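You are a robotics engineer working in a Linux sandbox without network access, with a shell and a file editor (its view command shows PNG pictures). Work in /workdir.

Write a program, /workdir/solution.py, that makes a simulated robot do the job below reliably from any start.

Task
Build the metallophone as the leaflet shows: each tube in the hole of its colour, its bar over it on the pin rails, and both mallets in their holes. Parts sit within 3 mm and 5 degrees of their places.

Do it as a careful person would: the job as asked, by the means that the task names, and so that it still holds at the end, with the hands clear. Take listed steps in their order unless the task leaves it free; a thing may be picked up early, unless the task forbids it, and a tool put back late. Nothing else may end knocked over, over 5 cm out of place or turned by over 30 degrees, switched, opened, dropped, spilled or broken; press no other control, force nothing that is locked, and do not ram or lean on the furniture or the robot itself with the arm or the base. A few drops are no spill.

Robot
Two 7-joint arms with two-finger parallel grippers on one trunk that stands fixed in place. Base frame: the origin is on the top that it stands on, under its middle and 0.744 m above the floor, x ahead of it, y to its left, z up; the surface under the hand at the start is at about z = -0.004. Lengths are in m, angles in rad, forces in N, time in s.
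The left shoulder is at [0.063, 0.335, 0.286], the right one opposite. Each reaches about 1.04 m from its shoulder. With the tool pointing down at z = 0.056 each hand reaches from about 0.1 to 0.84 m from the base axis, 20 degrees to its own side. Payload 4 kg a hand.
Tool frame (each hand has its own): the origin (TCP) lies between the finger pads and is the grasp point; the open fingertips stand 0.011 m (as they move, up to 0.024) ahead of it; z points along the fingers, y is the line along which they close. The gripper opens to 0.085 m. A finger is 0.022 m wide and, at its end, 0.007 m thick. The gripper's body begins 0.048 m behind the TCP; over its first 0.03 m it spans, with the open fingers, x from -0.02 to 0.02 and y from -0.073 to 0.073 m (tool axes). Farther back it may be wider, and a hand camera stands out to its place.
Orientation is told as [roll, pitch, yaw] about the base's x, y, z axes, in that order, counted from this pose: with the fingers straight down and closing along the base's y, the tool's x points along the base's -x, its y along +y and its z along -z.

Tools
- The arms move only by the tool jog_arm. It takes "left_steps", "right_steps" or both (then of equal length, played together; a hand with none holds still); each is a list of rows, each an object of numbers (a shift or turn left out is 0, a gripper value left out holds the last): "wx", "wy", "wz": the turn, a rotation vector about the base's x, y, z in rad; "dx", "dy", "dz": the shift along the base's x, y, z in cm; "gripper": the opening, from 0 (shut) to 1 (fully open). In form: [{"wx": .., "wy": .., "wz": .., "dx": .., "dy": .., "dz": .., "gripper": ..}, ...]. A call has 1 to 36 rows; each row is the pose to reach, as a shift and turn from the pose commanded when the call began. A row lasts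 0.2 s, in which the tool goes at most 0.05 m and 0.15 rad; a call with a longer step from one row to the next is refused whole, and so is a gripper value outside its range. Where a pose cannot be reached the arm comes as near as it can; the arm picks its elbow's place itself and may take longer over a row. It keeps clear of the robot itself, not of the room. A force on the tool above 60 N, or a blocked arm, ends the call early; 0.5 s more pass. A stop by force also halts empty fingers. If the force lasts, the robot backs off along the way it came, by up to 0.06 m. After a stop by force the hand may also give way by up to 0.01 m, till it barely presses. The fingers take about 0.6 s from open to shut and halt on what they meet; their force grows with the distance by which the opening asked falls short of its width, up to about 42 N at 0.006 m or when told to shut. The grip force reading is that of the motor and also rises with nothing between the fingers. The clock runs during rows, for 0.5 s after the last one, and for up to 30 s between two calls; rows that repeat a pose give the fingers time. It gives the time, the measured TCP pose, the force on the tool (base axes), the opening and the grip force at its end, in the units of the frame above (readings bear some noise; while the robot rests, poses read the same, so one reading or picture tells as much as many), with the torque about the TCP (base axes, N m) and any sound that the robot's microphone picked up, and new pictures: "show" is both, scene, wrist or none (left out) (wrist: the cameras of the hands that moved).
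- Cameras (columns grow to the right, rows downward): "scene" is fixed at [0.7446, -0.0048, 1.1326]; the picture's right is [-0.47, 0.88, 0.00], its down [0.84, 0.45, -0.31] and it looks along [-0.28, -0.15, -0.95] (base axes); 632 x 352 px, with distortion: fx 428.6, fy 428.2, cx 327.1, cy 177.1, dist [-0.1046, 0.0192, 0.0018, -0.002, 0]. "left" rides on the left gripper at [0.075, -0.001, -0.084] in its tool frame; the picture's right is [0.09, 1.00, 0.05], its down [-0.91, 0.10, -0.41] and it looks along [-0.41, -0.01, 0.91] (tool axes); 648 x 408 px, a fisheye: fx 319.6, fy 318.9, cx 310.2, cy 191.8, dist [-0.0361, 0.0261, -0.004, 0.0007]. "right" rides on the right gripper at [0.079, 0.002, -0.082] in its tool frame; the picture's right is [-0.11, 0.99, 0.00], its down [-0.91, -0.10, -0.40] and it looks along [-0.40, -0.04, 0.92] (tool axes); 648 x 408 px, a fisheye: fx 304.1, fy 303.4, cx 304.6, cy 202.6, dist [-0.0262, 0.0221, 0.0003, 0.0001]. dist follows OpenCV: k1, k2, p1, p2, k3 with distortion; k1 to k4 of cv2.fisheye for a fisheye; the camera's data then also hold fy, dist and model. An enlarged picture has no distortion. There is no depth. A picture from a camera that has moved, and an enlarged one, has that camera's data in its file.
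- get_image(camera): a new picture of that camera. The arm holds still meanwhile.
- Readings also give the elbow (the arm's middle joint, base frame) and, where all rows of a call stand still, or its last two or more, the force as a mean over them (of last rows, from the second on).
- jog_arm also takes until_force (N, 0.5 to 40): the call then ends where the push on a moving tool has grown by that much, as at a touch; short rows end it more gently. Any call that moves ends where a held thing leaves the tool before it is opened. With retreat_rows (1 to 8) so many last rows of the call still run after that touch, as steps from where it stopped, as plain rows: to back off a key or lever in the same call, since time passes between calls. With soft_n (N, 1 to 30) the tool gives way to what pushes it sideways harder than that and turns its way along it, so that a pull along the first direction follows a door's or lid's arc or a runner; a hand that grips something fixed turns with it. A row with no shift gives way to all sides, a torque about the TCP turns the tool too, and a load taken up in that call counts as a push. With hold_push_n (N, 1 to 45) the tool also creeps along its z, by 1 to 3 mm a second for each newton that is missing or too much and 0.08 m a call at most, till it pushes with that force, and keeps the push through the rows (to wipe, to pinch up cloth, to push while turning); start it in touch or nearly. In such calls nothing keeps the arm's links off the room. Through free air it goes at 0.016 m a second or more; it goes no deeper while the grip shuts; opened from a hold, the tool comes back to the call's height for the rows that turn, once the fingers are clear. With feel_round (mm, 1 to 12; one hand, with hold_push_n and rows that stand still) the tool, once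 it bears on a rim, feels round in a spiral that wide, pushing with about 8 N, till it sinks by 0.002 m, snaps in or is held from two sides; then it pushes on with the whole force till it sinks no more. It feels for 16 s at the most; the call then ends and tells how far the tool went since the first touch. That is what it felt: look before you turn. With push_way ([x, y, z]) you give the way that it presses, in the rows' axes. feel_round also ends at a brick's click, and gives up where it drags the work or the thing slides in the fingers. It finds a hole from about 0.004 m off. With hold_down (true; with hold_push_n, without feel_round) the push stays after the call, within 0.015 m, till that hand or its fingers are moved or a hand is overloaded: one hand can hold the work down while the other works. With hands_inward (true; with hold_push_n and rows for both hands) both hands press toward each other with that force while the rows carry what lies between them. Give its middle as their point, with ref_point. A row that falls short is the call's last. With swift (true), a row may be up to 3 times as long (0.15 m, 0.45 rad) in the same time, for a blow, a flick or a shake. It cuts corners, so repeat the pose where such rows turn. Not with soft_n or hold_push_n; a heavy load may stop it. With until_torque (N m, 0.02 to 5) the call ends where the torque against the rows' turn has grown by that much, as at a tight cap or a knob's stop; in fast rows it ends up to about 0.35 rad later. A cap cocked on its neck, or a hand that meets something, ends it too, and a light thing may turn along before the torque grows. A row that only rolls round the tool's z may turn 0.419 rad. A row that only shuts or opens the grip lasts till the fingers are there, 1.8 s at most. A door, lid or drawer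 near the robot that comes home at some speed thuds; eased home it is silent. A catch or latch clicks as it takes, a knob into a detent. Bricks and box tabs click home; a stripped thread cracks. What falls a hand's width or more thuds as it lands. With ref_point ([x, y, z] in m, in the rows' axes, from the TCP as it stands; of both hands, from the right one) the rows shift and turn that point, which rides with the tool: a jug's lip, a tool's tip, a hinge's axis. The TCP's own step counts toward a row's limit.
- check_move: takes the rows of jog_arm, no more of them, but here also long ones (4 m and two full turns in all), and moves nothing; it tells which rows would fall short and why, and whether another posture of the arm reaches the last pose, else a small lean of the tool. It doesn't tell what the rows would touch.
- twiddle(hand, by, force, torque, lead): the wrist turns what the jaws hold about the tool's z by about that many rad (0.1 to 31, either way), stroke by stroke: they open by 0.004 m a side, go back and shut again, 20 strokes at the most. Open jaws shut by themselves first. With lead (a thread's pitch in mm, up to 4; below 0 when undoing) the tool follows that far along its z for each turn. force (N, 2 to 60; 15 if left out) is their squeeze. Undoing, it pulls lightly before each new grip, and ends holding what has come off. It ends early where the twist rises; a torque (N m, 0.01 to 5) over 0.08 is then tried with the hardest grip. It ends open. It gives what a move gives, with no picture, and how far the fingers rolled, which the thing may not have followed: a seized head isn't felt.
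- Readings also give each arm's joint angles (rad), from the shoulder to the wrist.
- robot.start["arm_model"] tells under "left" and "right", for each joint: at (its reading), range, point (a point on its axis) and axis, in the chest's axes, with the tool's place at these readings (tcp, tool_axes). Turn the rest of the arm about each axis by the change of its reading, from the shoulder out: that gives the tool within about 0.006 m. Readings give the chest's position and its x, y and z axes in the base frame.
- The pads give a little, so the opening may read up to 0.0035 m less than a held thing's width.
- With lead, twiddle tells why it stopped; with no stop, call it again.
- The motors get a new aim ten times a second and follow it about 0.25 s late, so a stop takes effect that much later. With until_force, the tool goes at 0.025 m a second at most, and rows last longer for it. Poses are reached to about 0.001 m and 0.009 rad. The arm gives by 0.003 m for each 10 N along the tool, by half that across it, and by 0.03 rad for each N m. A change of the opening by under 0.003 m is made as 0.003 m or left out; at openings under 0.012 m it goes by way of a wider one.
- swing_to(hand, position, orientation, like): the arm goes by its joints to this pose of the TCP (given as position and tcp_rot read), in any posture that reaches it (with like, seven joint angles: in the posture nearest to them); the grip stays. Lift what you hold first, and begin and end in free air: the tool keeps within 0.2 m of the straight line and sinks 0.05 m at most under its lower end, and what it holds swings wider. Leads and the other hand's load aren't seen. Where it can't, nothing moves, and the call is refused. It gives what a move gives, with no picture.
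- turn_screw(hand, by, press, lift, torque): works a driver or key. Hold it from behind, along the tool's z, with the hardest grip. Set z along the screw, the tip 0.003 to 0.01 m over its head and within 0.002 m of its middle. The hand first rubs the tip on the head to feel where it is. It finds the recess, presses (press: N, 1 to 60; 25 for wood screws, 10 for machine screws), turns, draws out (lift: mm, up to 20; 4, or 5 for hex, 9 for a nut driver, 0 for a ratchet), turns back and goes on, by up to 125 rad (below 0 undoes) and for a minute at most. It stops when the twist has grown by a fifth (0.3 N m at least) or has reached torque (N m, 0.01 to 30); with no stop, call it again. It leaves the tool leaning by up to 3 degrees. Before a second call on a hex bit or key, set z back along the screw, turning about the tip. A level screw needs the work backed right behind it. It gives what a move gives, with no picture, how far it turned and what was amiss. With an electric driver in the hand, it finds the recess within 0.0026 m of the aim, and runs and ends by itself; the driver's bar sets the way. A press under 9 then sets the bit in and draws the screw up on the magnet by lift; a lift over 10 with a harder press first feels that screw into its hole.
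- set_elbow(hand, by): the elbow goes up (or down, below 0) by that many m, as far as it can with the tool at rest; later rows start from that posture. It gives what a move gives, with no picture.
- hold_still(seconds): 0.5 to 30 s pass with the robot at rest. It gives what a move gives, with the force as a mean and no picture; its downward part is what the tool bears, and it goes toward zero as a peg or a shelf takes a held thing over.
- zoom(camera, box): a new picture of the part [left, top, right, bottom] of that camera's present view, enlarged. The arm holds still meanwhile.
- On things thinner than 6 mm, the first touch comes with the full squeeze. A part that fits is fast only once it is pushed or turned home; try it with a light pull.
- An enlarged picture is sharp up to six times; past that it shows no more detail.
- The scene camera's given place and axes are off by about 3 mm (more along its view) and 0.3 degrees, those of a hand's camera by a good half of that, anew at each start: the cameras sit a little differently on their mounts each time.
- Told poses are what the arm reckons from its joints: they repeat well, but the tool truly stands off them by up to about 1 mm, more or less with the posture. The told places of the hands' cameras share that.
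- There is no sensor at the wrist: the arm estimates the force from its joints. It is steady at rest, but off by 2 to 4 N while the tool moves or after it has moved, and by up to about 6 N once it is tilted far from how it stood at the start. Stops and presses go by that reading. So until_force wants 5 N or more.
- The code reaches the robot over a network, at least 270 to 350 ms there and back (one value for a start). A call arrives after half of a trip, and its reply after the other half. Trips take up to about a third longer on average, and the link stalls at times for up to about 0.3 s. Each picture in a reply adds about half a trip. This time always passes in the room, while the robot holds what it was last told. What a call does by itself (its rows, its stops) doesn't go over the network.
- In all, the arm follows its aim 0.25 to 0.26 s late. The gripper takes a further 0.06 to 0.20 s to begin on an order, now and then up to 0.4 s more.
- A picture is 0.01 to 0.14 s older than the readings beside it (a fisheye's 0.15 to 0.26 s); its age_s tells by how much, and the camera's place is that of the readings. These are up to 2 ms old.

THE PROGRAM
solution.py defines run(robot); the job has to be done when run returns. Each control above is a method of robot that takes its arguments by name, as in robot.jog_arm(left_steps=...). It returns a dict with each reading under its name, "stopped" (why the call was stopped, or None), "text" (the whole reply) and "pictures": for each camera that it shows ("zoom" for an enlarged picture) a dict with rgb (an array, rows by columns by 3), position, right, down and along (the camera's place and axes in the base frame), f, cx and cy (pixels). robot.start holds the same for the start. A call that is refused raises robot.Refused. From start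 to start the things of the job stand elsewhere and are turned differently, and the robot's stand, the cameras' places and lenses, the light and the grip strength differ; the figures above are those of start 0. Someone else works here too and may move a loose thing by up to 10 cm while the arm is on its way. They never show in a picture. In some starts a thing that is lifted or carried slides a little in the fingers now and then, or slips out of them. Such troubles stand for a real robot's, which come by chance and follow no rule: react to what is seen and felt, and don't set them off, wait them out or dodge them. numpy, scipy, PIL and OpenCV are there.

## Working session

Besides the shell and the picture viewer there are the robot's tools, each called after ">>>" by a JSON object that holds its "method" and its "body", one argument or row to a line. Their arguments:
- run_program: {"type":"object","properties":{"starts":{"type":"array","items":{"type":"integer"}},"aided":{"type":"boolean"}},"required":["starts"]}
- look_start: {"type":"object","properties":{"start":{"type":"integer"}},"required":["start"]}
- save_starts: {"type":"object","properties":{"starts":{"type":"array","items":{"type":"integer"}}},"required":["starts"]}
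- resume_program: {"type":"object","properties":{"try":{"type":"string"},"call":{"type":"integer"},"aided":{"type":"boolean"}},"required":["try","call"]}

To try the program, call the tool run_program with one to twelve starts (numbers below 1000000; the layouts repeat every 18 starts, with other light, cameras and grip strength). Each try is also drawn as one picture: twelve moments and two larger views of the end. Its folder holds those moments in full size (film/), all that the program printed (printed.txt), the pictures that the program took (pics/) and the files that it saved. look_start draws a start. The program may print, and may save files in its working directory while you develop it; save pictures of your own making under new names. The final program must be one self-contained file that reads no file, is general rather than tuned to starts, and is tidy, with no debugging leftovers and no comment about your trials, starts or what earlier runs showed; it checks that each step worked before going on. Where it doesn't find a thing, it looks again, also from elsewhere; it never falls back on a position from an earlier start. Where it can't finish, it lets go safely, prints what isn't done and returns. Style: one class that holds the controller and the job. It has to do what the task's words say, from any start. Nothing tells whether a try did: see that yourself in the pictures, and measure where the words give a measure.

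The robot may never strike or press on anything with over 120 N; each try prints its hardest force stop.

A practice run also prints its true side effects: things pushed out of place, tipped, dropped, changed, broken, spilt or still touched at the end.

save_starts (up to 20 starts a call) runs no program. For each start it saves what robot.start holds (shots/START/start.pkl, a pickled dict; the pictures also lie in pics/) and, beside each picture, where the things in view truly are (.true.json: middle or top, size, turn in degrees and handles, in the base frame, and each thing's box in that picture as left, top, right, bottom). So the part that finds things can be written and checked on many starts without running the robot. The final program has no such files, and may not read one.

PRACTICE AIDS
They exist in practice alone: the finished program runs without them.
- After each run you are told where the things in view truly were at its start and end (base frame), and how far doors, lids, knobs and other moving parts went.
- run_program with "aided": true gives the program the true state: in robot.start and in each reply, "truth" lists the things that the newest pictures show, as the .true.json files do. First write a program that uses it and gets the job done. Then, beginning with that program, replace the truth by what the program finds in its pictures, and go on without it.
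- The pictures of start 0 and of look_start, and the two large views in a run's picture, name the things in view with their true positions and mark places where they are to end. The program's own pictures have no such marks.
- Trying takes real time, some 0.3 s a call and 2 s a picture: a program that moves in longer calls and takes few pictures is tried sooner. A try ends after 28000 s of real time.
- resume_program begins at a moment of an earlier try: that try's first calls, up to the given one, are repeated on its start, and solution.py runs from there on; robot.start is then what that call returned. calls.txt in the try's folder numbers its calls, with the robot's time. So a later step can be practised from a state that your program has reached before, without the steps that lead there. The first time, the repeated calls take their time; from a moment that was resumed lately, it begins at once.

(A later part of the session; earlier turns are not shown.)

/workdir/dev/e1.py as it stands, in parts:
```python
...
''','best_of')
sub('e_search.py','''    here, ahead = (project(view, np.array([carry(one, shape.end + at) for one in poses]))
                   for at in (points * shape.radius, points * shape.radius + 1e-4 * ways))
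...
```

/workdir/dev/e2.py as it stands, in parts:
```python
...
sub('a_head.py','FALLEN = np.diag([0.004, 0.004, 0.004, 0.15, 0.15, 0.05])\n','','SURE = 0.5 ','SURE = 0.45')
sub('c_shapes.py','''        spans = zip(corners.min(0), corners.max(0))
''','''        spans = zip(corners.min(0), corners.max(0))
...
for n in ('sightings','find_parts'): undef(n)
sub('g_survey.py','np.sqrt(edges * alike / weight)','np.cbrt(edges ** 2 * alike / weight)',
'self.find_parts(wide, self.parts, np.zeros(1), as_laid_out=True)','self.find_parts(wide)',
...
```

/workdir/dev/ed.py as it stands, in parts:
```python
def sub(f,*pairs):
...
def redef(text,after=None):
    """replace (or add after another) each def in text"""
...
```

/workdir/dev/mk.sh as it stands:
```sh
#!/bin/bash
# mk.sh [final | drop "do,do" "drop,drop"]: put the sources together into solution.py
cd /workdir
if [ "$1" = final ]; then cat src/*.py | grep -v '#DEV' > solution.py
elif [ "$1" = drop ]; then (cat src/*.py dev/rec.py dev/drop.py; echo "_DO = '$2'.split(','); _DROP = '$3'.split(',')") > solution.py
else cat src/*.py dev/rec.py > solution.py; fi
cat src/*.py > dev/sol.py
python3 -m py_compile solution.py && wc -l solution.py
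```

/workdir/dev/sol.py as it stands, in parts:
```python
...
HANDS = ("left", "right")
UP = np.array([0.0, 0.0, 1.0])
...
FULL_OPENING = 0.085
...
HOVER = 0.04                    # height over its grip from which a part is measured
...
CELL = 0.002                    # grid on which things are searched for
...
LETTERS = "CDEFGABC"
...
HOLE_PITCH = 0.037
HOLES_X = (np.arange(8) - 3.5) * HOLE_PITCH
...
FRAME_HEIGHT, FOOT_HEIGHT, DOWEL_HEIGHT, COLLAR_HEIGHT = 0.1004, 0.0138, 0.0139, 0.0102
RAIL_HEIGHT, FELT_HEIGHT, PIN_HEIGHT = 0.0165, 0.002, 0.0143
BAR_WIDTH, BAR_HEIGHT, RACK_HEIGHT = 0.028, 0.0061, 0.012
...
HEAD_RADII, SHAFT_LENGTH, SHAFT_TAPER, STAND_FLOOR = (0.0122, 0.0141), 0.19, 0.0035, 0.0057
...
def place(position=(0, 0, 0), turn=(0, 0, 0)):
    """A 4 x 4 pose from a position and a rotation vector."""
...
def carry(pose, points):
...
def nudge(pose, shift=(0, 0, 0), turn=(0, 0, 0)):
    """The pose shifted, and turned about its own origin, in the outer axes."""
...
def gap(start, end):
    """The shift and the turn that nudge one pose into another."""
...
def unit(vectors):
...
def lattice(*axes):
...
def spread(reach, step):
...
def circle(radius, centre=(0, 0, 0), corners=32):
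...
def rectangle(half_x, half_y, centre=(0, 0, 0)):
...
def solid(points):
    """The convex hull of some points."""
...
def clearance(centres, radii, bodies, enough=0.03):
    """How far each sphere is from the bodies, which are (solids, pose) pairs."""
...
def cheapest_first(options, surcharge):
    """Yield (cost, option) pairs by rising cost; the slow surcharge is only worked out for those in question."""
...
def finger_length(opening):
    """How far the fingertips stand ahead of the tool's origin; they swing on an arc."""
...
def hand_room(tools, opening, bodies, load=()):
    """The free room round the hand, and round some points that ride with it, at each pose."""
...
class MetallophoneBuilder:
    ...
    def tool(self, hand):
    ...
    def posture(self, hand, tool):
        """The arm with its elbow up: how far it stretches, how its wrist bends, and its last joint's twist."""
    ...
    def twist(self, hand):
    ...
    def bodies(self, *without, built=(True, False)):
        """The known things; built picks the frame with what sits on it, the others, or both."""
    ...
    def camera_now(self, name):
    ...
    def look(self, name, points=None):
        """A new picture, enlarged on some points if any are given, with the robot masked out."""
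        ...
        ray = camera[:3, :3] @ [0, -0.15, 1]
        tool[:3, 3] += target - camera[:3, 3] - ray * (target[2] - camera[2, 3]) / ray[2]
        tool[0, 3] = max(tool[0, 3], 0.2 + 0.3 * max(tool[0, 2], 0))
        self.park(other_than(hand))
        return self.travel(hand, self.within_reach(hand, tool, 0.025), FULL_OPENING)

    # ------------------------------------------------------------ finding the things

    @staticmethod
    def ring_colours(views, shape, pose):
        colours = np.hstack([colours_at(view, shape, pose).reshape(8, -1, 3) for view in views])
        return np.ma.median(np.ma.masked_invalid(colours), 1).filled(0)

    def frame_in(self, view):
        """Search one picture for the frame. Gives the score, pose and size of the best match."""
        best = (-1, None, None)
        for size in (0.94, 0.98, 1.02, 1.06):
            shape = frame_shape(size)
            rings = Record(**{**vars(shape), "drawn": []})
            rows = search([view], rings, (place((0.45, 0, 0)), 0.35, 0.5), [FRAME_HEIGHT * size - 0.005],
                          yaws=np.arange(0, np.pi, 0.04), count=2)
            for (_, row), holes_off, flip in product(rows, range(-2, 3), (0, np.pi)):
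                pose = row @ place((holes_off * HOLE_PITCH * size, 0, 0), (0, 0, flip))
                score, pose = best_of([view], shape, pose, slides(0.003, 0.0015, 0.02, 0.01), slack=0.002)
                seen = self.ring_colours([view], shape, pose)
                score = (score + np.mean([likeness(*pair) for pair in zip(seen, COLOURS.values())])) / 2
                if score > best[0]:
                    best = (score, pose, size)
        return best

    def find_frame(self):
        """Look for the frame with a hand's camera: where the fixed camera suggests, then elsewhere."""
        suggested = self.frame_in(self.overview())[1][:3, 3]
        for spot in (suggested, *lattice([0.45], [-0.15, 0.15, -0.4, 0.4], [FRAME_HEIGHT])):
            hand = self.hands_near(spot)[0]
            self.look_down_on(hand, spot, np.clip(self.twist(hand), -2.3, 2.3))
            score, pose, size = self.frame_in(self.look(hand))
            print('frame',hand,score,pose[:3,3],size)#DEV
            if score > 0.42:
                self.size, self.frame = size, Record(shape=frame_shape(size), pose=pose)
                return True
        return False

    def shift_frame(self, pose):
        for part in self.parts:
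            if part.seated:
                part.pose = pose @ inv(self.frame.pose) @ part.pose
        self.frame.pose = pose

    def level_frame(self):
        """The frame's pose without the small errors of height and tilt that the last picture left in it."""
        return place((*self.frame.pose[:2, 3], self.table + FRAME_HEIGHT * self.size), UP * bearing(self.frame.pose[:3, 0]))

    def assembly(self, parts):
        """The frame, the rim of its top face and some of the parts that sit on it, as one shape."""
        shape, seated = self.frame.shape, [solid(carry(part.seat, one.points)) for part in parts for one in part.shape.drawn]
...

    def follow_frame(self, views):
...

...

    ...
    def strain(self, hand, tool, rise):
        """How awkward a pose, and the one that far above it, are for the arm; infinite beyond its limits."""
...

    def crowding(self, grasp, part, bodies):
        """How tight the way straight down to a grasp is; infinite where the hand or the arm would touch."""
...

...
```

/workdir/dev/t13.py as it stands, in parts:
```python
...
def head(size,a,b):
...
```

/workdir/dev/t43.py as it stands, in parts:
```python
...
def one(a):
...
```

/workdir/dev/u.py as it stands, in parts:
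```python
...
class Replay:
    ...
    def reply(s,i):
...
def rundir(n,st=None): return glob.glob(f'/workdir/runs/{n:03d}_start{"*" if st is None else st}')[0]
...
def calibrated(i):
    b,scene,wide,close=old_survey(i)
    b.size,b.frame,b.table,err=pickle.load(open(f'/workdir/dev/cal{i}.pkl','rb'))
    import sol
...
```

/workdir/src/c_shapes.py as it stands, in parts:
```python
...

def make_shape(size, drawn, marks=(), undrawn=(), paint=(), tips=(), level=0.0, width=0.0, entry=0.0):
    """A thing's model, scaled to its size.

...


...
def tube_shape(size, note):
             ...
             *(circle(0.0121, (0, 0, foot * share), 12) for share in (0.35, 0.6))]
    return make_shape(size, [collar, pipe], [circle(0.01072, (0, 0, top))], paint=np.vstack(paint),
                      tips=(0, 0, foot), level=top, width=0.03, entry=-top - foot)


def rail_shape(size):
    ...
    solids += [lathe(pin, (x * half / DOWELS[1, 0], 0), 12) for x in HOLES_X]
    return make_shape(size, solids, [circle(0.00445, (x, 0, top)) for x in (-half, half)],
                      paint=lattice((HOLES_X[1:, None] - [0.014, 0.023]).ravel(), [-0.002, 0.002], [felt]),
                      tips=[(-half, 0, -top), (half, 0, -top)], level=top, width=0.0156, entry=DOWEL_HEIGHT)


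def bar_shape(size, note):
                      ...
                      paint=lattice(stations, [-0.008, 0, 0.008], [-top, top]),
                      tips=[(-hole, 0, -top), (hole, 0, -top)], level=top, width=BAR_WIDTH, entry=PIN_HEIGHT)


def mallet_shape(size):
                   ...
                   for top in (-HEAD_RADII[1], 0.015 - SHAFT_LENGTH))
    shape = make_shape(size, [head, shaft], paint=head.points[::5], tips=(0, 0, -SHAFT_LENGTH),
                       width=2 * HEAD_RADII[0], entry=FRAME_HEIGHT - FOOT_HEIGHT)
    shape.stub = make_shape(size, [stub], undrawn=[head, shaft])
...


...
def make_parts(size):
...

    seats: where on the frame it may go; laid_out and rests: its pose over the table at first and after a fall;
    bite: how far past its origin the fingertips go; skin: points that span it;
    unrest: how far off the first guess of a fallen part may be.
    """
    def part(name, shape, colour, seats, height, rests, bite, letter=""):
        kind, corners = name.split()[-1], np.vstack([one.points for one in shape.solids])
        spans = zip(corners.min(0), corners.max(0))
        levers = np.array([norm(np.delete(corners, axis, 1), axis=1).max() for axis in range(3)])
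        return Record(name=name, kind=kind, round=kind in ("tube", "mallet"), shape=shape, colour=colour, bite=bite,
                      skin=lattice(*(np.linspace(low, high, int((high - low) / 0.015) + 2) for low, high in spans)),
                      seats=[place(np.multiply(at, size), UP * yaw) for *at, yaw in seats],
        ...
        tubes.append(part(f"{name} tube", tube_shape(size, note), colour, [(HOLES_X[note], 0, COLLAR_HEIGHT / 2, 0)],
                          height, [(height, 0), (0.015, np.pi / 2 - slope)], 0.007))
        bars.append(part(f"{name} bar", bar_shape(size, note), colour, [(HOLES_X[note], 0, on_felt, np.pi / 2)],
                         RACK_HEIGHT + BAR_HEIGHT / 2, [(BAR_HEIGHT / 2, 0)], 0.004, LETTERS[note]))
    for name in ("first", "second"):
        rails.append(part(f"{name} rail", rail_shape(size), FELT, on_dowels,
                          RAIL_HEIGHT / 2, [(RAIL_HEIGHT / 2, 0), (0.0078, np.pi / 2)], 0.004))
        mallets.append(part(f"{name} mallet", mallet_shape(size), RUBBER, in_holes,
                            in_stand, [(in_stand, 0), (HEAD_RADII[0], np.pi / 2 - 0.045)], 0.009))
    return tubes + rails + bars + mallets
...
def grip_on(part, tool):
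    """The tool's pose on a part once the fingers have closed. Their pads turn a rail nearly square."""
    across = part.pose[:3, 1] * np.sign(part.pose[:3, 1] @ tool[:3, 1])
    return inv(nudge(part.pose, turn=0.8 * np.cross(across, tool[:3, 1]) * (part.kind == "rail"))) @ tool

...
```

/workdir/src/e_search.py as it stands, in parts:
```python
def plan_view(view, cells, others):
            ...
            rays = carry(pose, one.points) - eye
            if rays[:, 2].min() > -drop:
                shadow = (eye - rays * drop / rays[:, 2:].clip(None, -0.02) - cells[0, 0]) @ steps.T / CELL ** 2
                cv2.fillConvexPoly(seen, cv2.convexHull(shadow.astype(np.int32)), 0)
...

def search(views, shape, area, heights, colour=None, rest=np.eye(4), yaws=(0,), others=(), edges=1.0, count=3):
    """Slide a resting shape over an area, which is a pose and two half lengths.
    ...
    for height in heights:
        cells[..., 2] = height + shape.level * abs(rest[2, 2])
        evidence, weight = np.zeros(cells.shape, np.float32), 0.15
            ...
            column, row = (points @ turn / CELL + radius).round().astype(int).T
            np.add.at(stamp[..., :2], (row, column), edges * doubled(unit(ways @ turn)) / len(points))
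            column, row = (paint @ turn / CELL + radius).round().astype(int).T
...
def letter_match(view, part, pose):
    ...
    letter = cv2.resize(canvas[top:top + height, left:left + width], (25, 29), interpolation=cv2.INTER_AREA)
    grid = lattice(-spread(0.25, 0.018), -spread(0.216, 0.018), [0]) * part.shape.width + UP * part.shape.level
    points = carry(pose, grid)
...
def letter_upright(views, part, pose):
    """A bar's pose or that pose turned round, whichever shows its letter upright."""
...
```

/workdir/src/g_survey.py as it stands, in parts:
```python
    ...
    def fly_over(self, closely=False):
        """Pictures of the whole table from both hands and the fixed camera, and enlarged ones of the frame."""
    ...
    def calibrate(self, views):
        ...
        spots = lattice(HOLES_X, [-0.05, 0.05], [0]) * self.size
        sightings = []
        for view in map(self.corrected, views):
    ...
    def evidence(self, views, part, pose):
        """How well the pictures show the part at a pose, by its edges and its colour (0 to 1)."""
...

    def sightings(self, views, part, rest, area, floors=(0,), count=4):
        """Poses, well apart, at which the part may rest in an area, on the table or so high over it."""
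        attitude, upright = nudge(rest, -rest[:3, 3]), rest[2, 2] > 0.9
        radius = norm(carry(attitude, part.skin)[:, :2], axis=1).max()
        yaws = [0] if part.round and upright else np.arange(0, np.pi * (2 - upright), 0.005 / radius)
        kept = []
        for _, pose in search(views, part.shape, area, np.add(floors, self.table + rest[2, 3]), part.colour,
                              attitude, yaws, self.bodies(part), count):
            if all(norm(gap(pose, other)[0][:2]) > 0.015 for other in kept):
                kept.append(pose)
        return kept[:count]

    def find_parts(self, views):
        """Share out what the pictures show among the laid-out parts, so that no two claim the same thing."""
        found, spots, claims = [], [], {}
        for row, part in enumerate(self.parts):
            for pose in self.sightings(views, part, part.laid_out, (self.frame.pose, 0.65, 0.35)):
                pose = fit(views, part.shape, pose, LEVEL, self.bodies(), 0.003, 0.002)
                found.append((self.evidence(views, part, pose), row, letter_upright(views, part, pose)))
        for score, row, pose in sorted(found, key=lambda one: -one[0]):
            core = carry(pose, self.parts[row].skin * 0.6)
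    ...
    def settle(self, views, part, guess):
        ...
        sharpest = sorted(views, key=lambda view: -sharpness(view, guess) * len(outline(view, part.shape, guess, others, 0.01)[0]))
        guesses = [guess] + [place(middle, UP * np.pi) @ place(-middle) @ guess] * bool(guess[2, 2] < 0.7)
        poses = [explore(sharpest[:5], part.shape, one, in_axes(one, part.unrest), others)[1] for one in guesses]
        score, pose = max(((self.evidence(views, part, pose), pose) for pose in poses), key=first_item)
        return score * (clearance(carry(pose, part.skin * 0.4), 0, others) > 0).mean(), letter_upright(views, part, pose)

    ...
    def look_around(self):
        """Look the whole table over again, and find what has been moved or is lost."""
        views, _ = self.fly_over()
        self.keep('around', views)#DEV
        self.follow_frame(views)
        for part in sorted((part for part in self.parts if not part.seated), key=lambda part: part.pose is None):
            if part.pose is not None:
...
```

View /workdir/runs/019_start54/film.png

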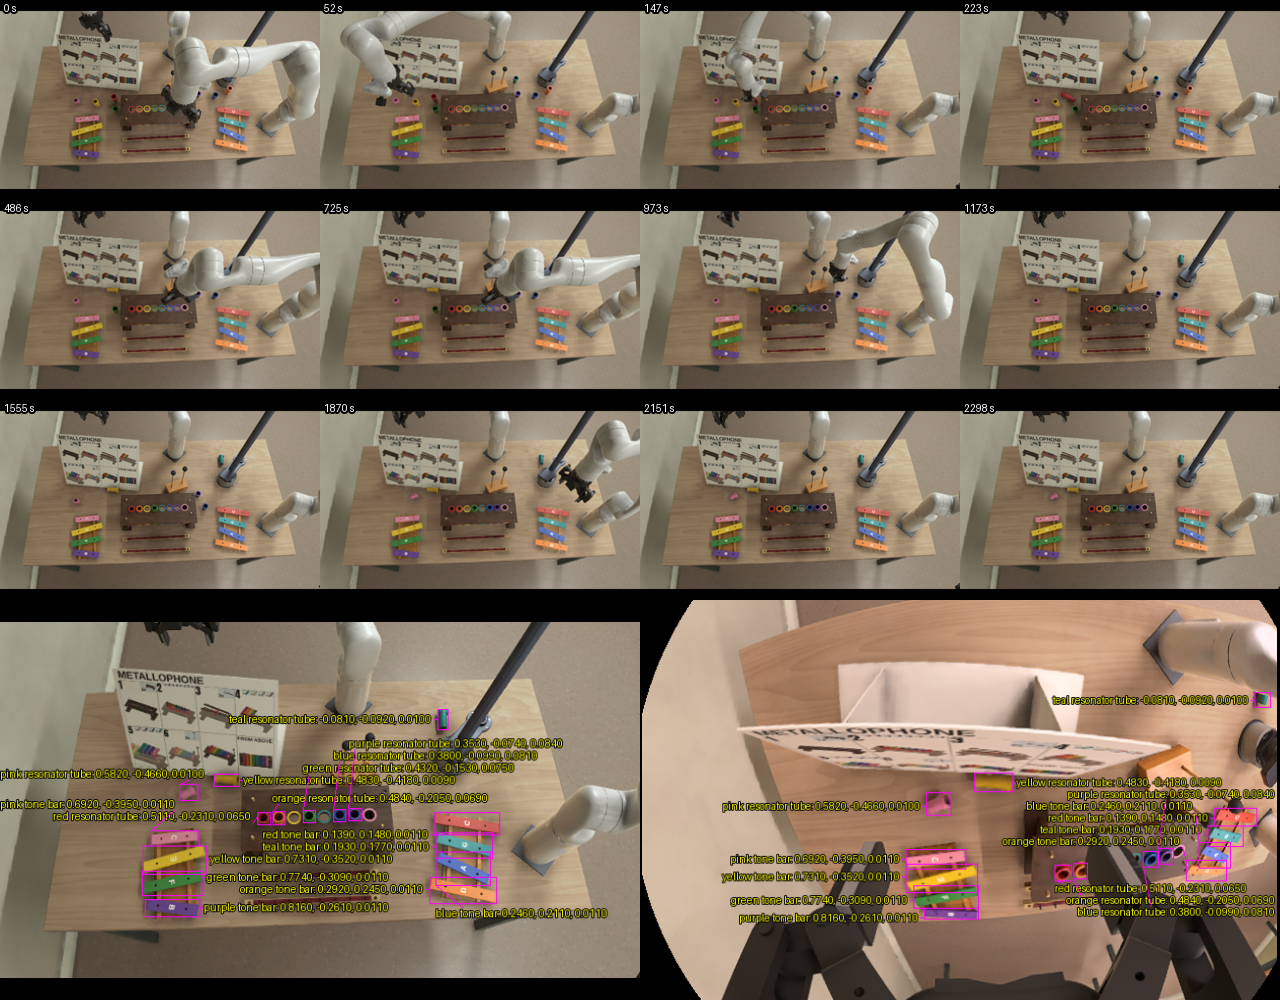

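```bash
cd /workdir; grep -l "slipped out" runs/0{0,1}[0-8]*/printed.txt runs/009*/printed.txt 2>/dev/null | sort -u | while read f; do echo "== $f"; grep -nE "slipped|leaves|left the|stopped" $f | cut -c1-170 | head -6; done; cat dev/k.py; cat dev/u.py | head -60; cat dev/w.py
```

```text
== runs/016_start2/printed.txt
353:  !! stopped 428 stopped in row 4 (left hand): the held thing left the tool; the commanded pose is now the measured one
354:teal bar: it slipped out of the fingers
== runs/017_start28/printed.txt
277:  !! stopped 352 stopped in row 1 (right hand): the held thing left the tool; the commanded pose is now the measured one
278:orange bar: it slipped out of the fingers
341:  !! stopped 466 stopped in row 1 (right hand): the held thing left the tool; the commanded pose is now the measured one
342:teal bar: it slipped out of the fingers
== runs/017_start29/printed.txt
833:  !! stopped 1941 stopped in row 3 (right hand): the held thing left the tool; the commanded pose is now the measured one
834:pink bar: it slipped out of the fingers
== runs/018_start47/printed.txt
201:  !! stopped 256 stopped in row 7 (left hand): the held thing left the tool; the commanded pose is now the measured one
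203:pink tube: it slipped out of the fingers
287:  !! stopped 445 stopped in row 8 (right hand): the force on the tool changed by as much as was asked; the commanded pose now lies on the row's line, as far along as 
309:  !! stopped 484 stopped in row 9 (right hand): the force on the tool changed by as much as was asked; the commanded pose now lies on the row's line, as far along as 
325:  !! stopped 515 stopped in row 8 (right hand): the force on the tool changed by as much as was asked; the commanded pose now lies on the row's line, as far along as 
369:  !! stopped 624 stopped in row 6 (right hand): the held thing left the tool; the commanded pose is now the measured one
# kept(run,start,call): builder and views as kept by the recorder
from ov import *
import time,io,contextlib
MetallophoneBuilder.show=MetallophoneBuilder.keep=lambda*a:0
MetallophoneBuilder.note=lambda s,w,sc,c:print('   %s %.2f'%(w,sc),(c[0]*1000).round(1),(c[1]*1000).round())
def kept(n,st,k,what='*'):
    run=rundir(n,st);f=min(f for f in glob.glob(f'{run}/keep_*_{what}.pkl') if int(f.split('keep_')[1][:4])>=k);k=int(f.split('keep_')[1][:4])
    label,state,cams,vs=pickle.load(open(f,'rb'));r=Replay(run);b=MetallophoneBuilder(Record(start=r.start,log=[]));arms=b.arms;vars(b).update(state);b.arms=arms
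    for c,(e,bal) in cams.items(): b.cameras[c].error,b.cameras[c].balance=e,bal
    for e in r.log[:k]:
        if isinstance(e[2],dict): b.readings.update(e[2])
    for p,q in zip(b.parts,make_parts(b.size)):
        vars(p).update({a:v for a,v in vars(q).items() if a not in vars(p) or a not in('pose','score','seated','seat','disturbed','last_seen','doubted','searches')})
    views=[]
    for call,cam,pose,mask,bal in vs:
        v=make_view(list(r.reply(call)['pictures'].values())[0],cam);v.pose=pose;v.balance=bal;v.mask=np.unpackbits(mask)[:v.mask.size].reshape(v.mask.shape);views.append(v)
    b.P={p.name:p for p in b.parts};b.label=label;b.call=k
    return b,views
def quiet(): return contextlib.redirect_stdout(io.StringIO())
import json,glob,pickle,numpy as np,cv2
def truth(i):
    T={}
    for c in ['scene','left','right']:
        for t in json.load(open(f'/workdir/shots/{i}/pics/000_{c}.true.json'))['things']: T[t['name']]=t
    return T
def start(i): return pickle.load(open(f'/workdir/shots/{i}/start.pkl','rb'))
def loadpic(path):
    p=json.load(open(path[:-4]+'.json')); p['rgb']=cv2.imread(path)[:,:,::-1].copy(); return p
def ray(p,uv):
    uv=np.array(uv,float).reshape(-1,1,2)
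    K=np.array([[p['f'],0,p['cx']],[0,p.get('fy',p['f']),p['cy']],[0,0,1]])
    m=p.get('model')
    if m=='fisheye': n=cv2.fisheye.undistortPoints(uv,K,np.array(p['dist'],float))
    else: n=cv2.undistortPoints(uv,K,np.array(p.get('dist',[0,0,0,0,0]),float))
    n=n.reshape(-1,2); R=np.array([p['right'],p['down'],p['along']],float)
    d=np.c_[n,np.ones(len(n))]@R
    return d/np.linalg.norm(d,axis=1)[:,None]
def onz(p,uv,z):
    d=ray(p,uv); o=np.array(p['position']); return o+d*((z-o[2])/d[:,2])[:,None]
def tri(obs):
    A=np.zeros((3,3));b=np.zeros(3)
    for p,uv in obs:
        d=ray(p,uv)[0];M=np.eye(3)-np.outer(d,d);A+=M;b+=M@np.array(p['position'])
    return np.linalg.solve(A,b)
def sheet(ims,path,cols=3,w=648,labels=None):
    out=[]
    for k,im in enumerate(ims):
        im=np.ascontiguousarray(im)
        if im.ndim==2: im=np.dstack([im]*3)
        im=cv2.resize(im,(w,int(round(im.shape[0]*w/im.shape[1]))),interpolation=cv2.INTER_AREA if w<im.shape[1] else cv2.INTER_CUBIC)
        if labels is not None: cv2.putText(im,str(labels[k]),(4,16),0,0.55,(255,255,255),1)
        out.append(im)
    rows=[]
    for i in range(0,len(out),cols):
        r=out[i:i+cols];h=max(x.shape[0] for x in r)
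        r=[np.pad(x,((0,h-x.shape[0]),(0,0),(0,0))) for x in r]+[np.zeros((h,w,3),np.uint8)]*(cols-len(r))
        rows.append(np.hstack(r))
    cv2.imwrite(path,np.vstack(rows)[:,:,::-1])
class Done(Exception): pass
class Replay:
    class Refused(Exception): pass
    def __init__(s,run):
        s.dir=run; s.log=pickle.load(open(run+'/log.pkl','rb')); s.at=0
        fs=sorted([f for f in glob.glob(run+'/pics/*.png') if '/000_' not in f],key=lambda f:int(f.split('/')[-1].split('_')[0]))
        s.files={}; k=0
        for i,e in enumerate(s.log):
            if i and isinstance(e[2],dict):
                for c in e[2]['pictures']: s.files[i,c]=fs[k]; k+=1
        for c in s.log[0][2]['pictures']: s.files[0,c]=f'{run}/pics/000_{c}.png'
        s.start=s.reply(0)
    def reply(s,i):
        r=dict(s.log[i][2]); r['pictures']={c:dict(p,rgb=cv2.imread(s.files[i,c])[:,:,::-1].copy()) for c,p in r['pictures'].items()}
        return r
    def __getattr__(s,name):
        def call(**kw):
            s.at+=1
            if s.at>=len(s.log): raise Done('end of log')
            if s.log[s.at][0]!=name: raise Done(f'diverged at {s.at}: {name} vs {s.log[s.at][0]}')
            if isinstance(s.log[s.at][2],str): raise s.Refused(s.log[s.at][2])
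# world(run, start): the builder after the recorded survey, with its wide views
from ov import *
import os,io,contextlib
def world(n,st,fresh=False):
    f=f'/tmp/w_{n}_{st}.pkl'
    if os.path.exists(f) and not fresh: return pickle.load(open(f,'rb'))
    r=Replay(rundir(n,st));b=MetallophoneBuilder(r);b.note=b.show=None
    def stop(views,*a,**k): b.views=views;raise Done()
    b.find_parts=stop
    with contextlib.redirect_stdout(io.StringIO()):
        try: b.survey()
        except Done: pass
    del b.find_parts
    for v in b.views: v.fields={}
    b.robot=None;pickle.dump(b,open(f,'wb'));return b
def picks(n,st):
    "where each part was first picked"
    S=shown(rundir(n,st));ks=sorted(S);out={}
    for k0,k in zip(ks,ks[1:]):
        if S[k0][2]=='pick' and S[k][-1]: out.setdefault(S[k][-1],S[k0][8][S[k][-1]][0])
    return out
ALL=[(17,s) for s in range(28,36)]
```

```bash
cd /workdir; cat dev/t32.py; ls runs | tr '\n' ' '
```

```text
import re,sys
from u import *
for d in sorted(glob.glob('/workdir/runs/%s_*'%sys.argv[1])):
    name=None;n=0
    for l in open(d+'/printed.txt'):
        m=re.match(r'(\w+ (\w+)) (left|right) [\d.]+ (\d+)',l)
        if m: name=m.group(1);n=0
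        m=re.match(r'   held ([\d.-]+) (\[.*?\]) (\[.*?\])',l)
        if m:
            s,t=eval(m.group(2)),eval(m.group(3));n+=1
            if 'rail' in name: t[0]=0
            if 'mallet' in name: t[1]=0
            if (np.linalg.norm(s)>3 or np.linalg.norm(t)>45) and not d.endswith('29'): print(d[-11:],name,n,l.strip())
002_start0 003_start0 004_start0 005_start0 006_start11 006_start13 006_start17 006_start2 006_start3 006_start4 006_start7 006_start8 006_start9 008_start4 008_start9 009_start0 009_start9 010_start0 010_start1 010_start5 010_start9 011_start0 011_start2 011_start5 012_start0 012_start17 012_start5 013_start0 013_start17 014_start0 014_start17 015_start5 015_start9 016_start2 016_start3 016_start4 016_start6 016_start7 016_start8 017_start28 017_start29 017_start30 017_start31 017_start32 017_start33 017_start34 017_start35 018_start47 018_start48 019_start54 019_start55 
```

```bash
cd /workdir/dev; cat ed.py; cat ov.py; cat > /tmp/z.py <<'E'
import sys; sys.path.insert(0,'/workdir/dev')
from ov import *
r=Replay(rundir(19,54))
n=0
for i,e in enumerate(r.log):
    if e[0]=='zoom' and (n<4 or e[1]['camera']=='scene'):
        n+=1; p=r.reply(i)['pictures']['zoom']; print(i,e[1],p['rgb'].shape,p['f'],round(e[3],1))
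E
python3 /tmp/z.py | head
```

```text
def sub(f,*pairs):
    s=open('/workdir/src/'+f).read()
    for a,b in zip(pairs[::2],pairs[1::2]):
        assert s.count(a)==1,(f,a,s.count(a))
        s=s.replace(a,b)
    open('/workdir/src/'+f,'w').write(s)
import re,glob
def redef(text,after=None):
    """replace (or add after another) each def in text"""
    ind=re.match(r'\n*( *)',text).group(1)
    for chunk in re.split(r'\n+(?=%sdef )'%ind,text.strip('\n')):
        name=re.match(r' *def (\w+)',chunk).group(1)
        def find(n):
            for f in sorted(glob.glob('/workdir/src/*.py')):
                s=open(f).read();m=re.search(r'^%sdef %s\(.*\n(?:\n*%s .*\n)+'%(ind,n,ind),s,re.M)
                if m: return f,s,m
        r=find(name)
        if r: f,s,m=r; s=s[:m.start()]+chunk+'\n'+s[m.end():]
        else: f,s,m=find(after); s=s[:m.end()]+('\n' if ind else '\n\n')+chunk+'\n'+s[m.end():]
        open(f,'w').write(s); after=name
def undef(name,ind='    '):
    for f in glob.glob('/workdir/src/*.py'):
        s=open(f).read();open(f,'w').write(re.sub(r'^%sdef %s\(.*\n(?:\n*%s .*\n)+\n*'%(ind,name,ind),'',s,flags=re.M))
import sys
from u import *
from sol import *
def shown(run):
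    r=Replay(run);out={}
    for k,label,cam,pose,mask,size,fp,things,held in pickle.load(open(run+'/shown.pkl','rb')): out[k]=(r,k,label,cam,pose,mask,size,fp,things,held)
    return out
def load(e):
    r,k,label,cam,pose,mask,size,fp,things,held=e
    v=make_view(list(r.reply(k)['pictures'].values())[0],cam);v.pose=pose;v.mask=np.unpackbits(mask)[:v.mask.size].reshape(v.mask.shape)
    b=MetallophoneBuilder(Record(start=r.start));b.size=size;b.frame=Record(shape=frame_shape(size),pose=fp);b.parts=make_parts(size);b.table=fp[2,3]-FRAME_HEIGHT*size
    for e in r.log[:k]:
        if isinstance(e[2],dict): b.readings.update(e[2])
    for p in b.parts: p.pose,p.seated=things[p.name]
    v.balance=np.array([1.2,1.25,1.4],np.float32);b.P={p.name:p for p in b.parts}
    return b,v,f'{k} {label} {held or ""}'
if __name__=='__main__':
    S=shown(rundir(int(sys.argv[1]),int(sys.argv[2])))
    if len(sys.argv)==3: print([(k,e[2][0]) for k,e in S.items()]);exit()
    ims=[];labs=[]
    for k in map(int,sys.argv[3].split(',')):
        b,v,l=load(S[min(j for j in S if j>=k)]);im=draw(v,[])
        for t in [b.frame]+b.parts:
            if t.pose is not None:
                o=draw(v,[(t.shape,t.pose)],others=b.bodies(t));m=(o==(0,255,255)).all(2);im[m]=o[m]
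        ims.append(im);labs.append(l)
    sheet(ims,'../v/s.png',int(sys.argv[4]) if len(sys.argv)>4 else 2,int(sys.argv[5]) if len(sys.argv)>5 else 648,labs)
14 {'camera': 'right', 'box': [433, 98, 648, 231]} (648, 648, 3) 493.4 1.1
18 {'camera': 'right', 'box': [190, 36, 480, 229]} (648, 648, 3) 555.3 1.2
22 {'camera': 'right', 'box': [219, 0, 463, 310]} (648, 648, 3) 523.1 1.0
27 {'camera': 'right', 'box': [52, 88, 291, 267]} (648, 648, 3) 501.2 1.0
68 {'camera': 'scene', 'box': [225, 153, 398, 242]} (351, 632, 3) 1610.6 0.7
```

```bash
cd /workdir; cp -r src src_019; cat > dev/e3.py <<'E'
from ed import *
redef('''
def make_shape(size, drawn, marks=(), undrawn=(), paint=(), tips=(), holds=(), level=0.0, entry=0.0):
    """A thing's model, scaled to its size.

    drawn: solids whose outline shows; marks: further visible loops; paint: points that bear its colour;
    level: height of the face that shows from above;
    tips: points that must meet the hole or the pins; entry: how far above its seat they first do.
    """
    drawn, undrawn = ([solid(one.points * size) for one in solids] for solids in (drawn, undrawn))
    return Record(drawn=drawn, solids=drawn + undrawn, marks=[loop * size for loop in marks],
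                  paint=np.reshape(paint, (-1, 3)) * size, tips=np.reshape(tips, (-1, 3)) * size,
                  holds=[Record(**{**vars(one), "width": one.width * size, "at": one.at * size}) for one in holds],
                  level=level * size, entry=entry * size, drop=min(entry * size - 0.004, 0.012))

def hold(width, bite, at=(0, 0, 0), axis=1, spare=False, beside=slice(0)):
    """A place where the fingers may close along one of a shape's axes; their tips go past it by the bite.

    A spare hold only serves for a part that has fallen over; beside picks the solids that could be in its way.
    """
    return Record(width=width, bite=bite, at=np.array(at, float), axis=axis, spare=spare, beside=beside)
''', 'make_shape')
sub('c_shapes.py',
'''    return make_shape(size, [collar, pipe], [circle(0.01072, (0, 0, top))], paint=np.vstack(paint),
                      tips=(0, 0, foot), level=top, width=0.03, entry=-top - foot)''',
'''    holds = [hold(0.03, 0.007), hold(0.024, 0.007, (0, 0, foot + 0.012), spare=True, beside=slice(1)),
             hold(top - foot, 0.007, (0, 0, (top + foot) / 2), axis=2, spare=True)]
    return make_shape(size, [collar, pipe], [circle(0.01072, (0, 0, top))], paint=np.vstack(paint),
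                      tips=(0, 0, foot), holds=holds, level=top, entry=-top - foot)''',
'''    return make_shape(size, solids, [circle(0.00445''',
'''    holds = [hold(0.0156, 0.004, (x, 0, 0)) for x in spread(HOLE_PITCH, HOLE_PITCH)]
    holds += [hold(0.0046, 0.005, (x, 0, felt + PIN_HEIGHT), axis=0, spare=True, beside=slice(2)) for x in HOLES_X[3:5]]
    return make_shape(size, solids, [circle(0.00445''',
'level=top, width=0.0156, entry','holds=holds, level=top, entry',
'''level=top, width=BAR_WIDTH, entry=PIN_HEIGHT)''','''level=top, entry=PIN_HEIGHT,
                      holds=[hold(BAR_WIDTH, 0.004, (x, 0, 0)) for x in spread(0.037, 0.037)])''',
'''    shape = make_shape(size, [head, shaft], paint=head.points[::5], tips=(0, 0, -SHAFT_LENGTH),
                       width=2 * HEAD_RADII[0], entry''','''    holds = [hold(2 * HEAD_RADII[0], 0.009), hold(0.007, 0.006, (0, 0, -0.045), spare=True, beside=slice(1))]
    shape = make_shape(size, [head, shaft], paint=head.points[::5], tips=(0, 0, -SHAFT_LENGTH),
                       holds=holds, entry''',
'''    seats: where on the frame it may go; laid_out and rests: its pose over the table at first and after a fall;
    bite: how far past its origin the fingertips go; skin: points that span it;
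    unrest: how far off the first guess of a fallen part may be.
    """
    def part(name, shape, colour, seats, height, rests, bite, letter=""):
        kind, corners = name.split()[-1], np.vstack([one.points for one in shape.solids])
        spans = zip(corners.min(0), corners.max(0))
        levers = np.array([norm(np.delete(corners, axis, 1), axis=1).max() for axis in range(3)])
        return Record(name=name, kind=kind, round=kind in ("tube", "mallet"), shape=shape, colour=colour, bite=bite,
''','''    seats: where on the frame it may go; laid_out and rests: its pose over the table at first and after a fall;
    skin: points that span it; core: points along its middle; unrest: how far off a first guess of its pose may be.
    """
    def part(name, shape, colour, seats, height, rests, letter=""):
        kind, corners = name.split()[-1], np.vstack([one.points for one in shape.solids])
        spans, is_round = np.c_[corners.min(0), corners.max(0)], kind in ("tube", "mallet")
        levers = np.array([norm(np.delete(corners, axis, 1), axis=1).max() for axis in range(3)])
        core = np.linspace(0, 0.85 * shape.tips[0], 20) if is_round else np.outer(spread(0.9, 0.05), [spans[0, 1], 0, 0])
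        return Record(name=name, kind=kind, round=is_round, shape=shape, colour=colour, core=core,
''',
'''[(height, 0), (0.015, np.pi / 2 - slope)], 0.007))''','''[(height, 0), (COLLAR_HEIGHT / 2, np.pi), (0.015, np.pi / 2 - slope)]))''',
'''[(BAR_HEIGHT / 2, 0)], 0.004, LETTERS''','''[(BAR_HEIGHT / 2, 0)], LETTERS''',
'''(0.0078, np.pi / 2)], 0.004))''','''(0.0078, np.pi / 2)]))''',
'''np.pi / 2 - 0.045)], 0.009))''','''np.pi / 2 - 0.045)]))''',
'''    across = part.pose[:3, 1] * np.sign(part.pose[:3, 1] @ tool[:3, 1])
''','''    across = max([*part.pose[:3, :2].T, *-part.pose[:3, :2].T], key=tool[:3, 1].dot)
''')
sub('e_search.py','part.shape.width + UP','part.shape.holds[0].width + UP',
'''            if rays[:, 2].min() > -drop:
                shadow = (eye - rays * drop / rays[:, 2:].clip(None, -0.02) - cells[0, 0]) @ steps.T / CELL ** 2''',
'''            if rays[:, 2].max() > -drop - 0.002:
                shadow = (eye - rays * drop / rays[:, 2:].clip(-drop, -0.02) - cells[0, 0]) @ steps.T / CELL ** 2''',
'''height + shape.level * abs(rest[2, 2])''','''height + max(shape.level * rest[2, 2], *shape.tips[:, 2] * rest[2, 2], 0)''')
redef('''
    def sightings(self, views, part, rest, area, floors=(0,), count=4):
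        """Poses, well apart, at which the part may rest in an area, on the table or so high over it."""
        attitude, upright = nudge(rest, -rest[:3, 3]), abs(rest[2, 2]) > 0.9
        radius = norm(carry(attitude, part.skin)[:, :2], axis=1).max()
        yaws = [0] if part.round and upright else np.arange(0, np.pi * (2 - upright), 0.005 / radius)
        kept = []
        for _, pose in search(views, part.shape, area, np.add(floors, self.table + rest[2, 3]), part.colour,
                              attitude, yaws, self.bodies(part), 3 * count):
            if all(norm(gap(pose, other)[0][:2]) > 0.015 for other in kept) and self.plausibility(part, pose) > 0.1:
                kept.append(pose)
        return kept[:count]

    def plausibility(self, part, pose):
        """From 1 down to 0 as the part would sink into the table or another thing. An upright one may stand in a hole."""
        core = part.core[:1] if part.round and pose[2, 2] > 0.9 else part.core
        others = [(solids[:1], at) for solids, at in self.bodies(part)] + self.ground[:1]
        radii = -clearance(core, 0, [(part.shape.solids, np.eye(4))])
        return 1 / (1 + (min(clearance(carry(pose, core), radii, others).min(), 0) / 0.005) ** 4)
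''','sightings')
sub('g_survey.py',
'''        score, pose = max(((self.evidence(views, part, pose), pose) for pose in poses), key=first_item)
        return score * (clearance(carry(pose, part.skin * 0.4), 0, others) > 0).mean(), letter_upright(views, part, pose)''',
'''        score, pose = max(((self.evidence(views, part, pose) * self.plausibility(part, pose), pose) for pose in poses),
                          key=first_item)
        return score, letter_upright(views, part, pose)''',
'bool(guess[2, 2] < 0.7)','bool(abs(guess[2, 2]) < 0.7)',
'''        views, _ = self.fly_over()
''','''        views, _ = self.fly_over()
        for middle in lattice([-0.5, 0, 0.5], [-0.17, 0.1, 0.37], [-FRAME_HEIGHT]):
            views.append(self.look("scene", carry(self.frame.pose, rectangle(0.25, 0.135, middle))))
''')
E
cd dev; python3 e3.py; ./mk.sh; cat t43.py
```

```text
1834 solution.py
from w import *
import time
from multiprocessing import Pool
def found(a):
    b=world(*a);T=picks(*a)
    with contextlib.redirect_stdout(io.StringIO()): b.find_parts(b.views,b.parts,np.zeros(1),as_laid_out=True)
    b.furnish()
    corners = np.vstack([carry(pose, solids[0].points) for solids, pose in b.bodies(b.leaflet)]) * [1, 1, 0]
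    b.work_area = [solid(np.vstack([corners - UP, corners + UP]))], np.eye(4)
    b.views=None;pickle.dump(b,open('/tmp/f_%d_%d.pkl'%a,'wb'))
    S=b.scores;r,c=linear_sum_assignment(-S);free=[j for j in range(S.shape[1]) if j not in c]
    m=[(S[i,j]-S[i,free].max(initial=0),b.parts[i].name,S[i,j]) for i,j in zip(r,c)]
    bad=[p.name for p in b.parts if p.pose is None or(p.name in T and p.kind in('tube','bar') and norm(T[p.name][:3,3]-p.pose[:3,3])>.004)]
    print(a,'bad',bad,'margin %.2f %s %.2f'%min(m),'lowest %.2f'%min(x[2] for x in m),flush=True)
    return b
def plan(a):
    b=pickle.load(open('/tmp/f_%d_%d.pkl'%a,'rb'));out=[];t=time.time()
    for p in b.parts:
        c,g=next(b.plans(p,b.free_seats(p),p.shape.drop),(None,None))
        if g is None: out.append(p.name+' NONE');p.pose=b.free_seats(p)[0]
        else:
            G=inv(p.pose)@g.tool;roll=np.arcsin(G[2,1]);pit=np.arcsin(G[2,0]);G=grip_on(p,g.tool);h=g.hand
            park=b.parking_pose(h);tw=b.posture(h,g.tool).twist
            if not b.route(h,park,b.posture(h,park).twist,nudge(g.tool,UP*HOVER),g.opening): out.append(p.name+' NOROUTE1')
            if not b.route(h,nudge(g.tool,UP*(.05 if p.kind=='mallet' else .025)),tw,nudge(g.release.tool,UP*(p.shape.entry+.015)),p.shape.width,p,G): out.append(p.name+' NOROUTE2')
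            p.pose=g.release.tool@inv(G)
            if c>1.2: out.append(f'{p.name} {c:.2f} {g.hand[0]} p{pit:.1f} r{roll:.2f} d{g.release.drop*1000:.0f}'+(' FLIP' if p.kind=='bar' and p.pose[:3,0]@b.frame.pose[:3,1]<0 else ''))
        p.seated=True
    print(a,round(time.time()-t),'; '.join(out),flush=True)
def one(a):
    if len(sys.argv)<2: found(a)
    plan(a)
if __name__=='__main__': Pool(2).map(one,ALL,1)
```

```bash
cd /workdir/dev; cat > e4.py <<'E'
from ed import *
sub('e_search.py',' edges=1.0,','','edges * doubled','doubled')
redef('''
    @staticmethod
    def approaches(part, hold):
        """Poses whose y runs along a hold and whose z leads down to it, with how far they are askew to its faces."""
        along, upright = part.pose[:3, 2], abs(part.pose[2, 2]) > 0.95
        closings = np.outer([1, -1], part.pose[:3, hold.axis])
        if part.round and hold.axis != 2:
            first = unit(np.cross(along, (1, 0, 0) if upright else UP))
            closings = circle(1, corners=24)[:, :2] @ [first, np.cross(along, first)]
        if hold.spare and upright or hold.width > FULL_OPENING - 0.004:
            return
        for closing in closings[abs(closings[:, 2]) < 0.6]:
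            ahead = unit(np.cross(UP, closing))
            axes = place(carry(part.pose, hold.at))
            axes[:3, :3] = np.c_[ahead, closing, np.cross(ahead, closing)]
            for pitch, roll in product(spread(0.8, 0.2), [0] if part.round or hold.spare else spread(0.45, 0.09)):
                corner = np.clip(pitch / 0.3, -1, 1) * (hold.bite - 0.011)
                yield (axes @ place(turn=(roll, 0, 0)) @ place(turn=(0, pitch, 0))
                       @ place((-corner, 0, hold.bite - finger_length(hold.width)))), abs(roll)

    def grasps(self, part):
        """Costs and ways in which a hand might take the part as it lies."""
        options = []
        for hold, hand in product(part.shape.holds, HANDS):
            beside = [([one], part.pose) for one in part.shape.solids[hold.beside]]
            for deepest, roll in self.approaches(part, hold):
                cost = self.strain(hand, deepest, HOVER) + 2 * roll + 14 * abs(hold.at[0]) + 0.2 * hold.spare
                cost += 0.02 * abs(self.posture(hand, deepest).twist - self.twist(hand))
                opening = min(hold.width + 0.01 + 0.008 * roll, FULL_OPENING)
                for shy in (0, 0.002, 0.004) if cost < np.inf else ():
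                    tool = deepest @ place((0, 0, -shy))
                    if not beside or hand_room([tool], hold.width, beside)[0] > 0.0005:
                        options += [(cost + 120 * shy + 200 * tight,
                                     Record(hand=hand, part=part, tool=tool, width=hold.width, opening=opening - tight))
                                    for tight in (0, 0.005) if opening - tight > hold.width + 0.003]
        return options

    def free_seats(self, part):
        """The part's seats that no other part has taken."""
        taken = [other.pose[:3, 3] for other in self.parts if other.seated and other is not part]
        seats = [self.frame.pose @ seat for seat in part.seats]
        return [seat for seat in seats if all(norm(seat[:3, 3] - at) > 0.008 for at in taken)]

    def releases(self, grasp, goals, drop):
        """Ways to let go of the part in a grasp at one of the goals, or at most drop above it, cheapest first."""
        def surcharge(release):
            heights = np.arange(0, drop + 0.0005, 0.001)
            under = self.bodies(part, built=[True]) + self.ground
            clear = hand_room([nudge(release.tool, UP * height) for height in heights], release.opening, under) > 0.001
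            if not clear[-1]:
                return np.inf
            release.drop = heights[len(clear) - np.argmin(np.r_[clear[::-1], False])]
            return 40 * release.drop + self.crowding(release, part, self.bodies(part, built=[False]))

        hand, part, options, eye = grasp.hand, grasp.part, [], self.camera_now("scene").pose[:3, 3]
        goals = [goal for goal in goals if goal[2] @ grasp.grip[:, 2] < -np.cos(1.0)]
        for goal, spin in product(goals, np.arange(0, 2 * np.pi, np.pi / (12 if part.round else 1))):
            tool = nudge(goal, turn=UP * spin) @ grasp.grip
            cost = self.strain(hand, tool, part.shape.entry + 0.015) + (1.5 if part.kind == "bar" and spin else 0)
            cost += 0.03 * abs(self.posture(hand, tool).twist - self.twist(hand)) if self.held else 0
            cost += 2 * max(tool[:3, 2] @ unit((tool[:3, 3] - eye) * [1, 1, 0]), 0) * (part.kind == "mallet")
            options.append((cost, Record(hand=hand, tool=tool, opening=min(grasp.width + 0.006, FULL_OPENING))))
        return cheapest_first(options, surcharge)
'''.replace('    @staticmethod\n',''),'crowding')
E
echo
```

```text
(no output)
```

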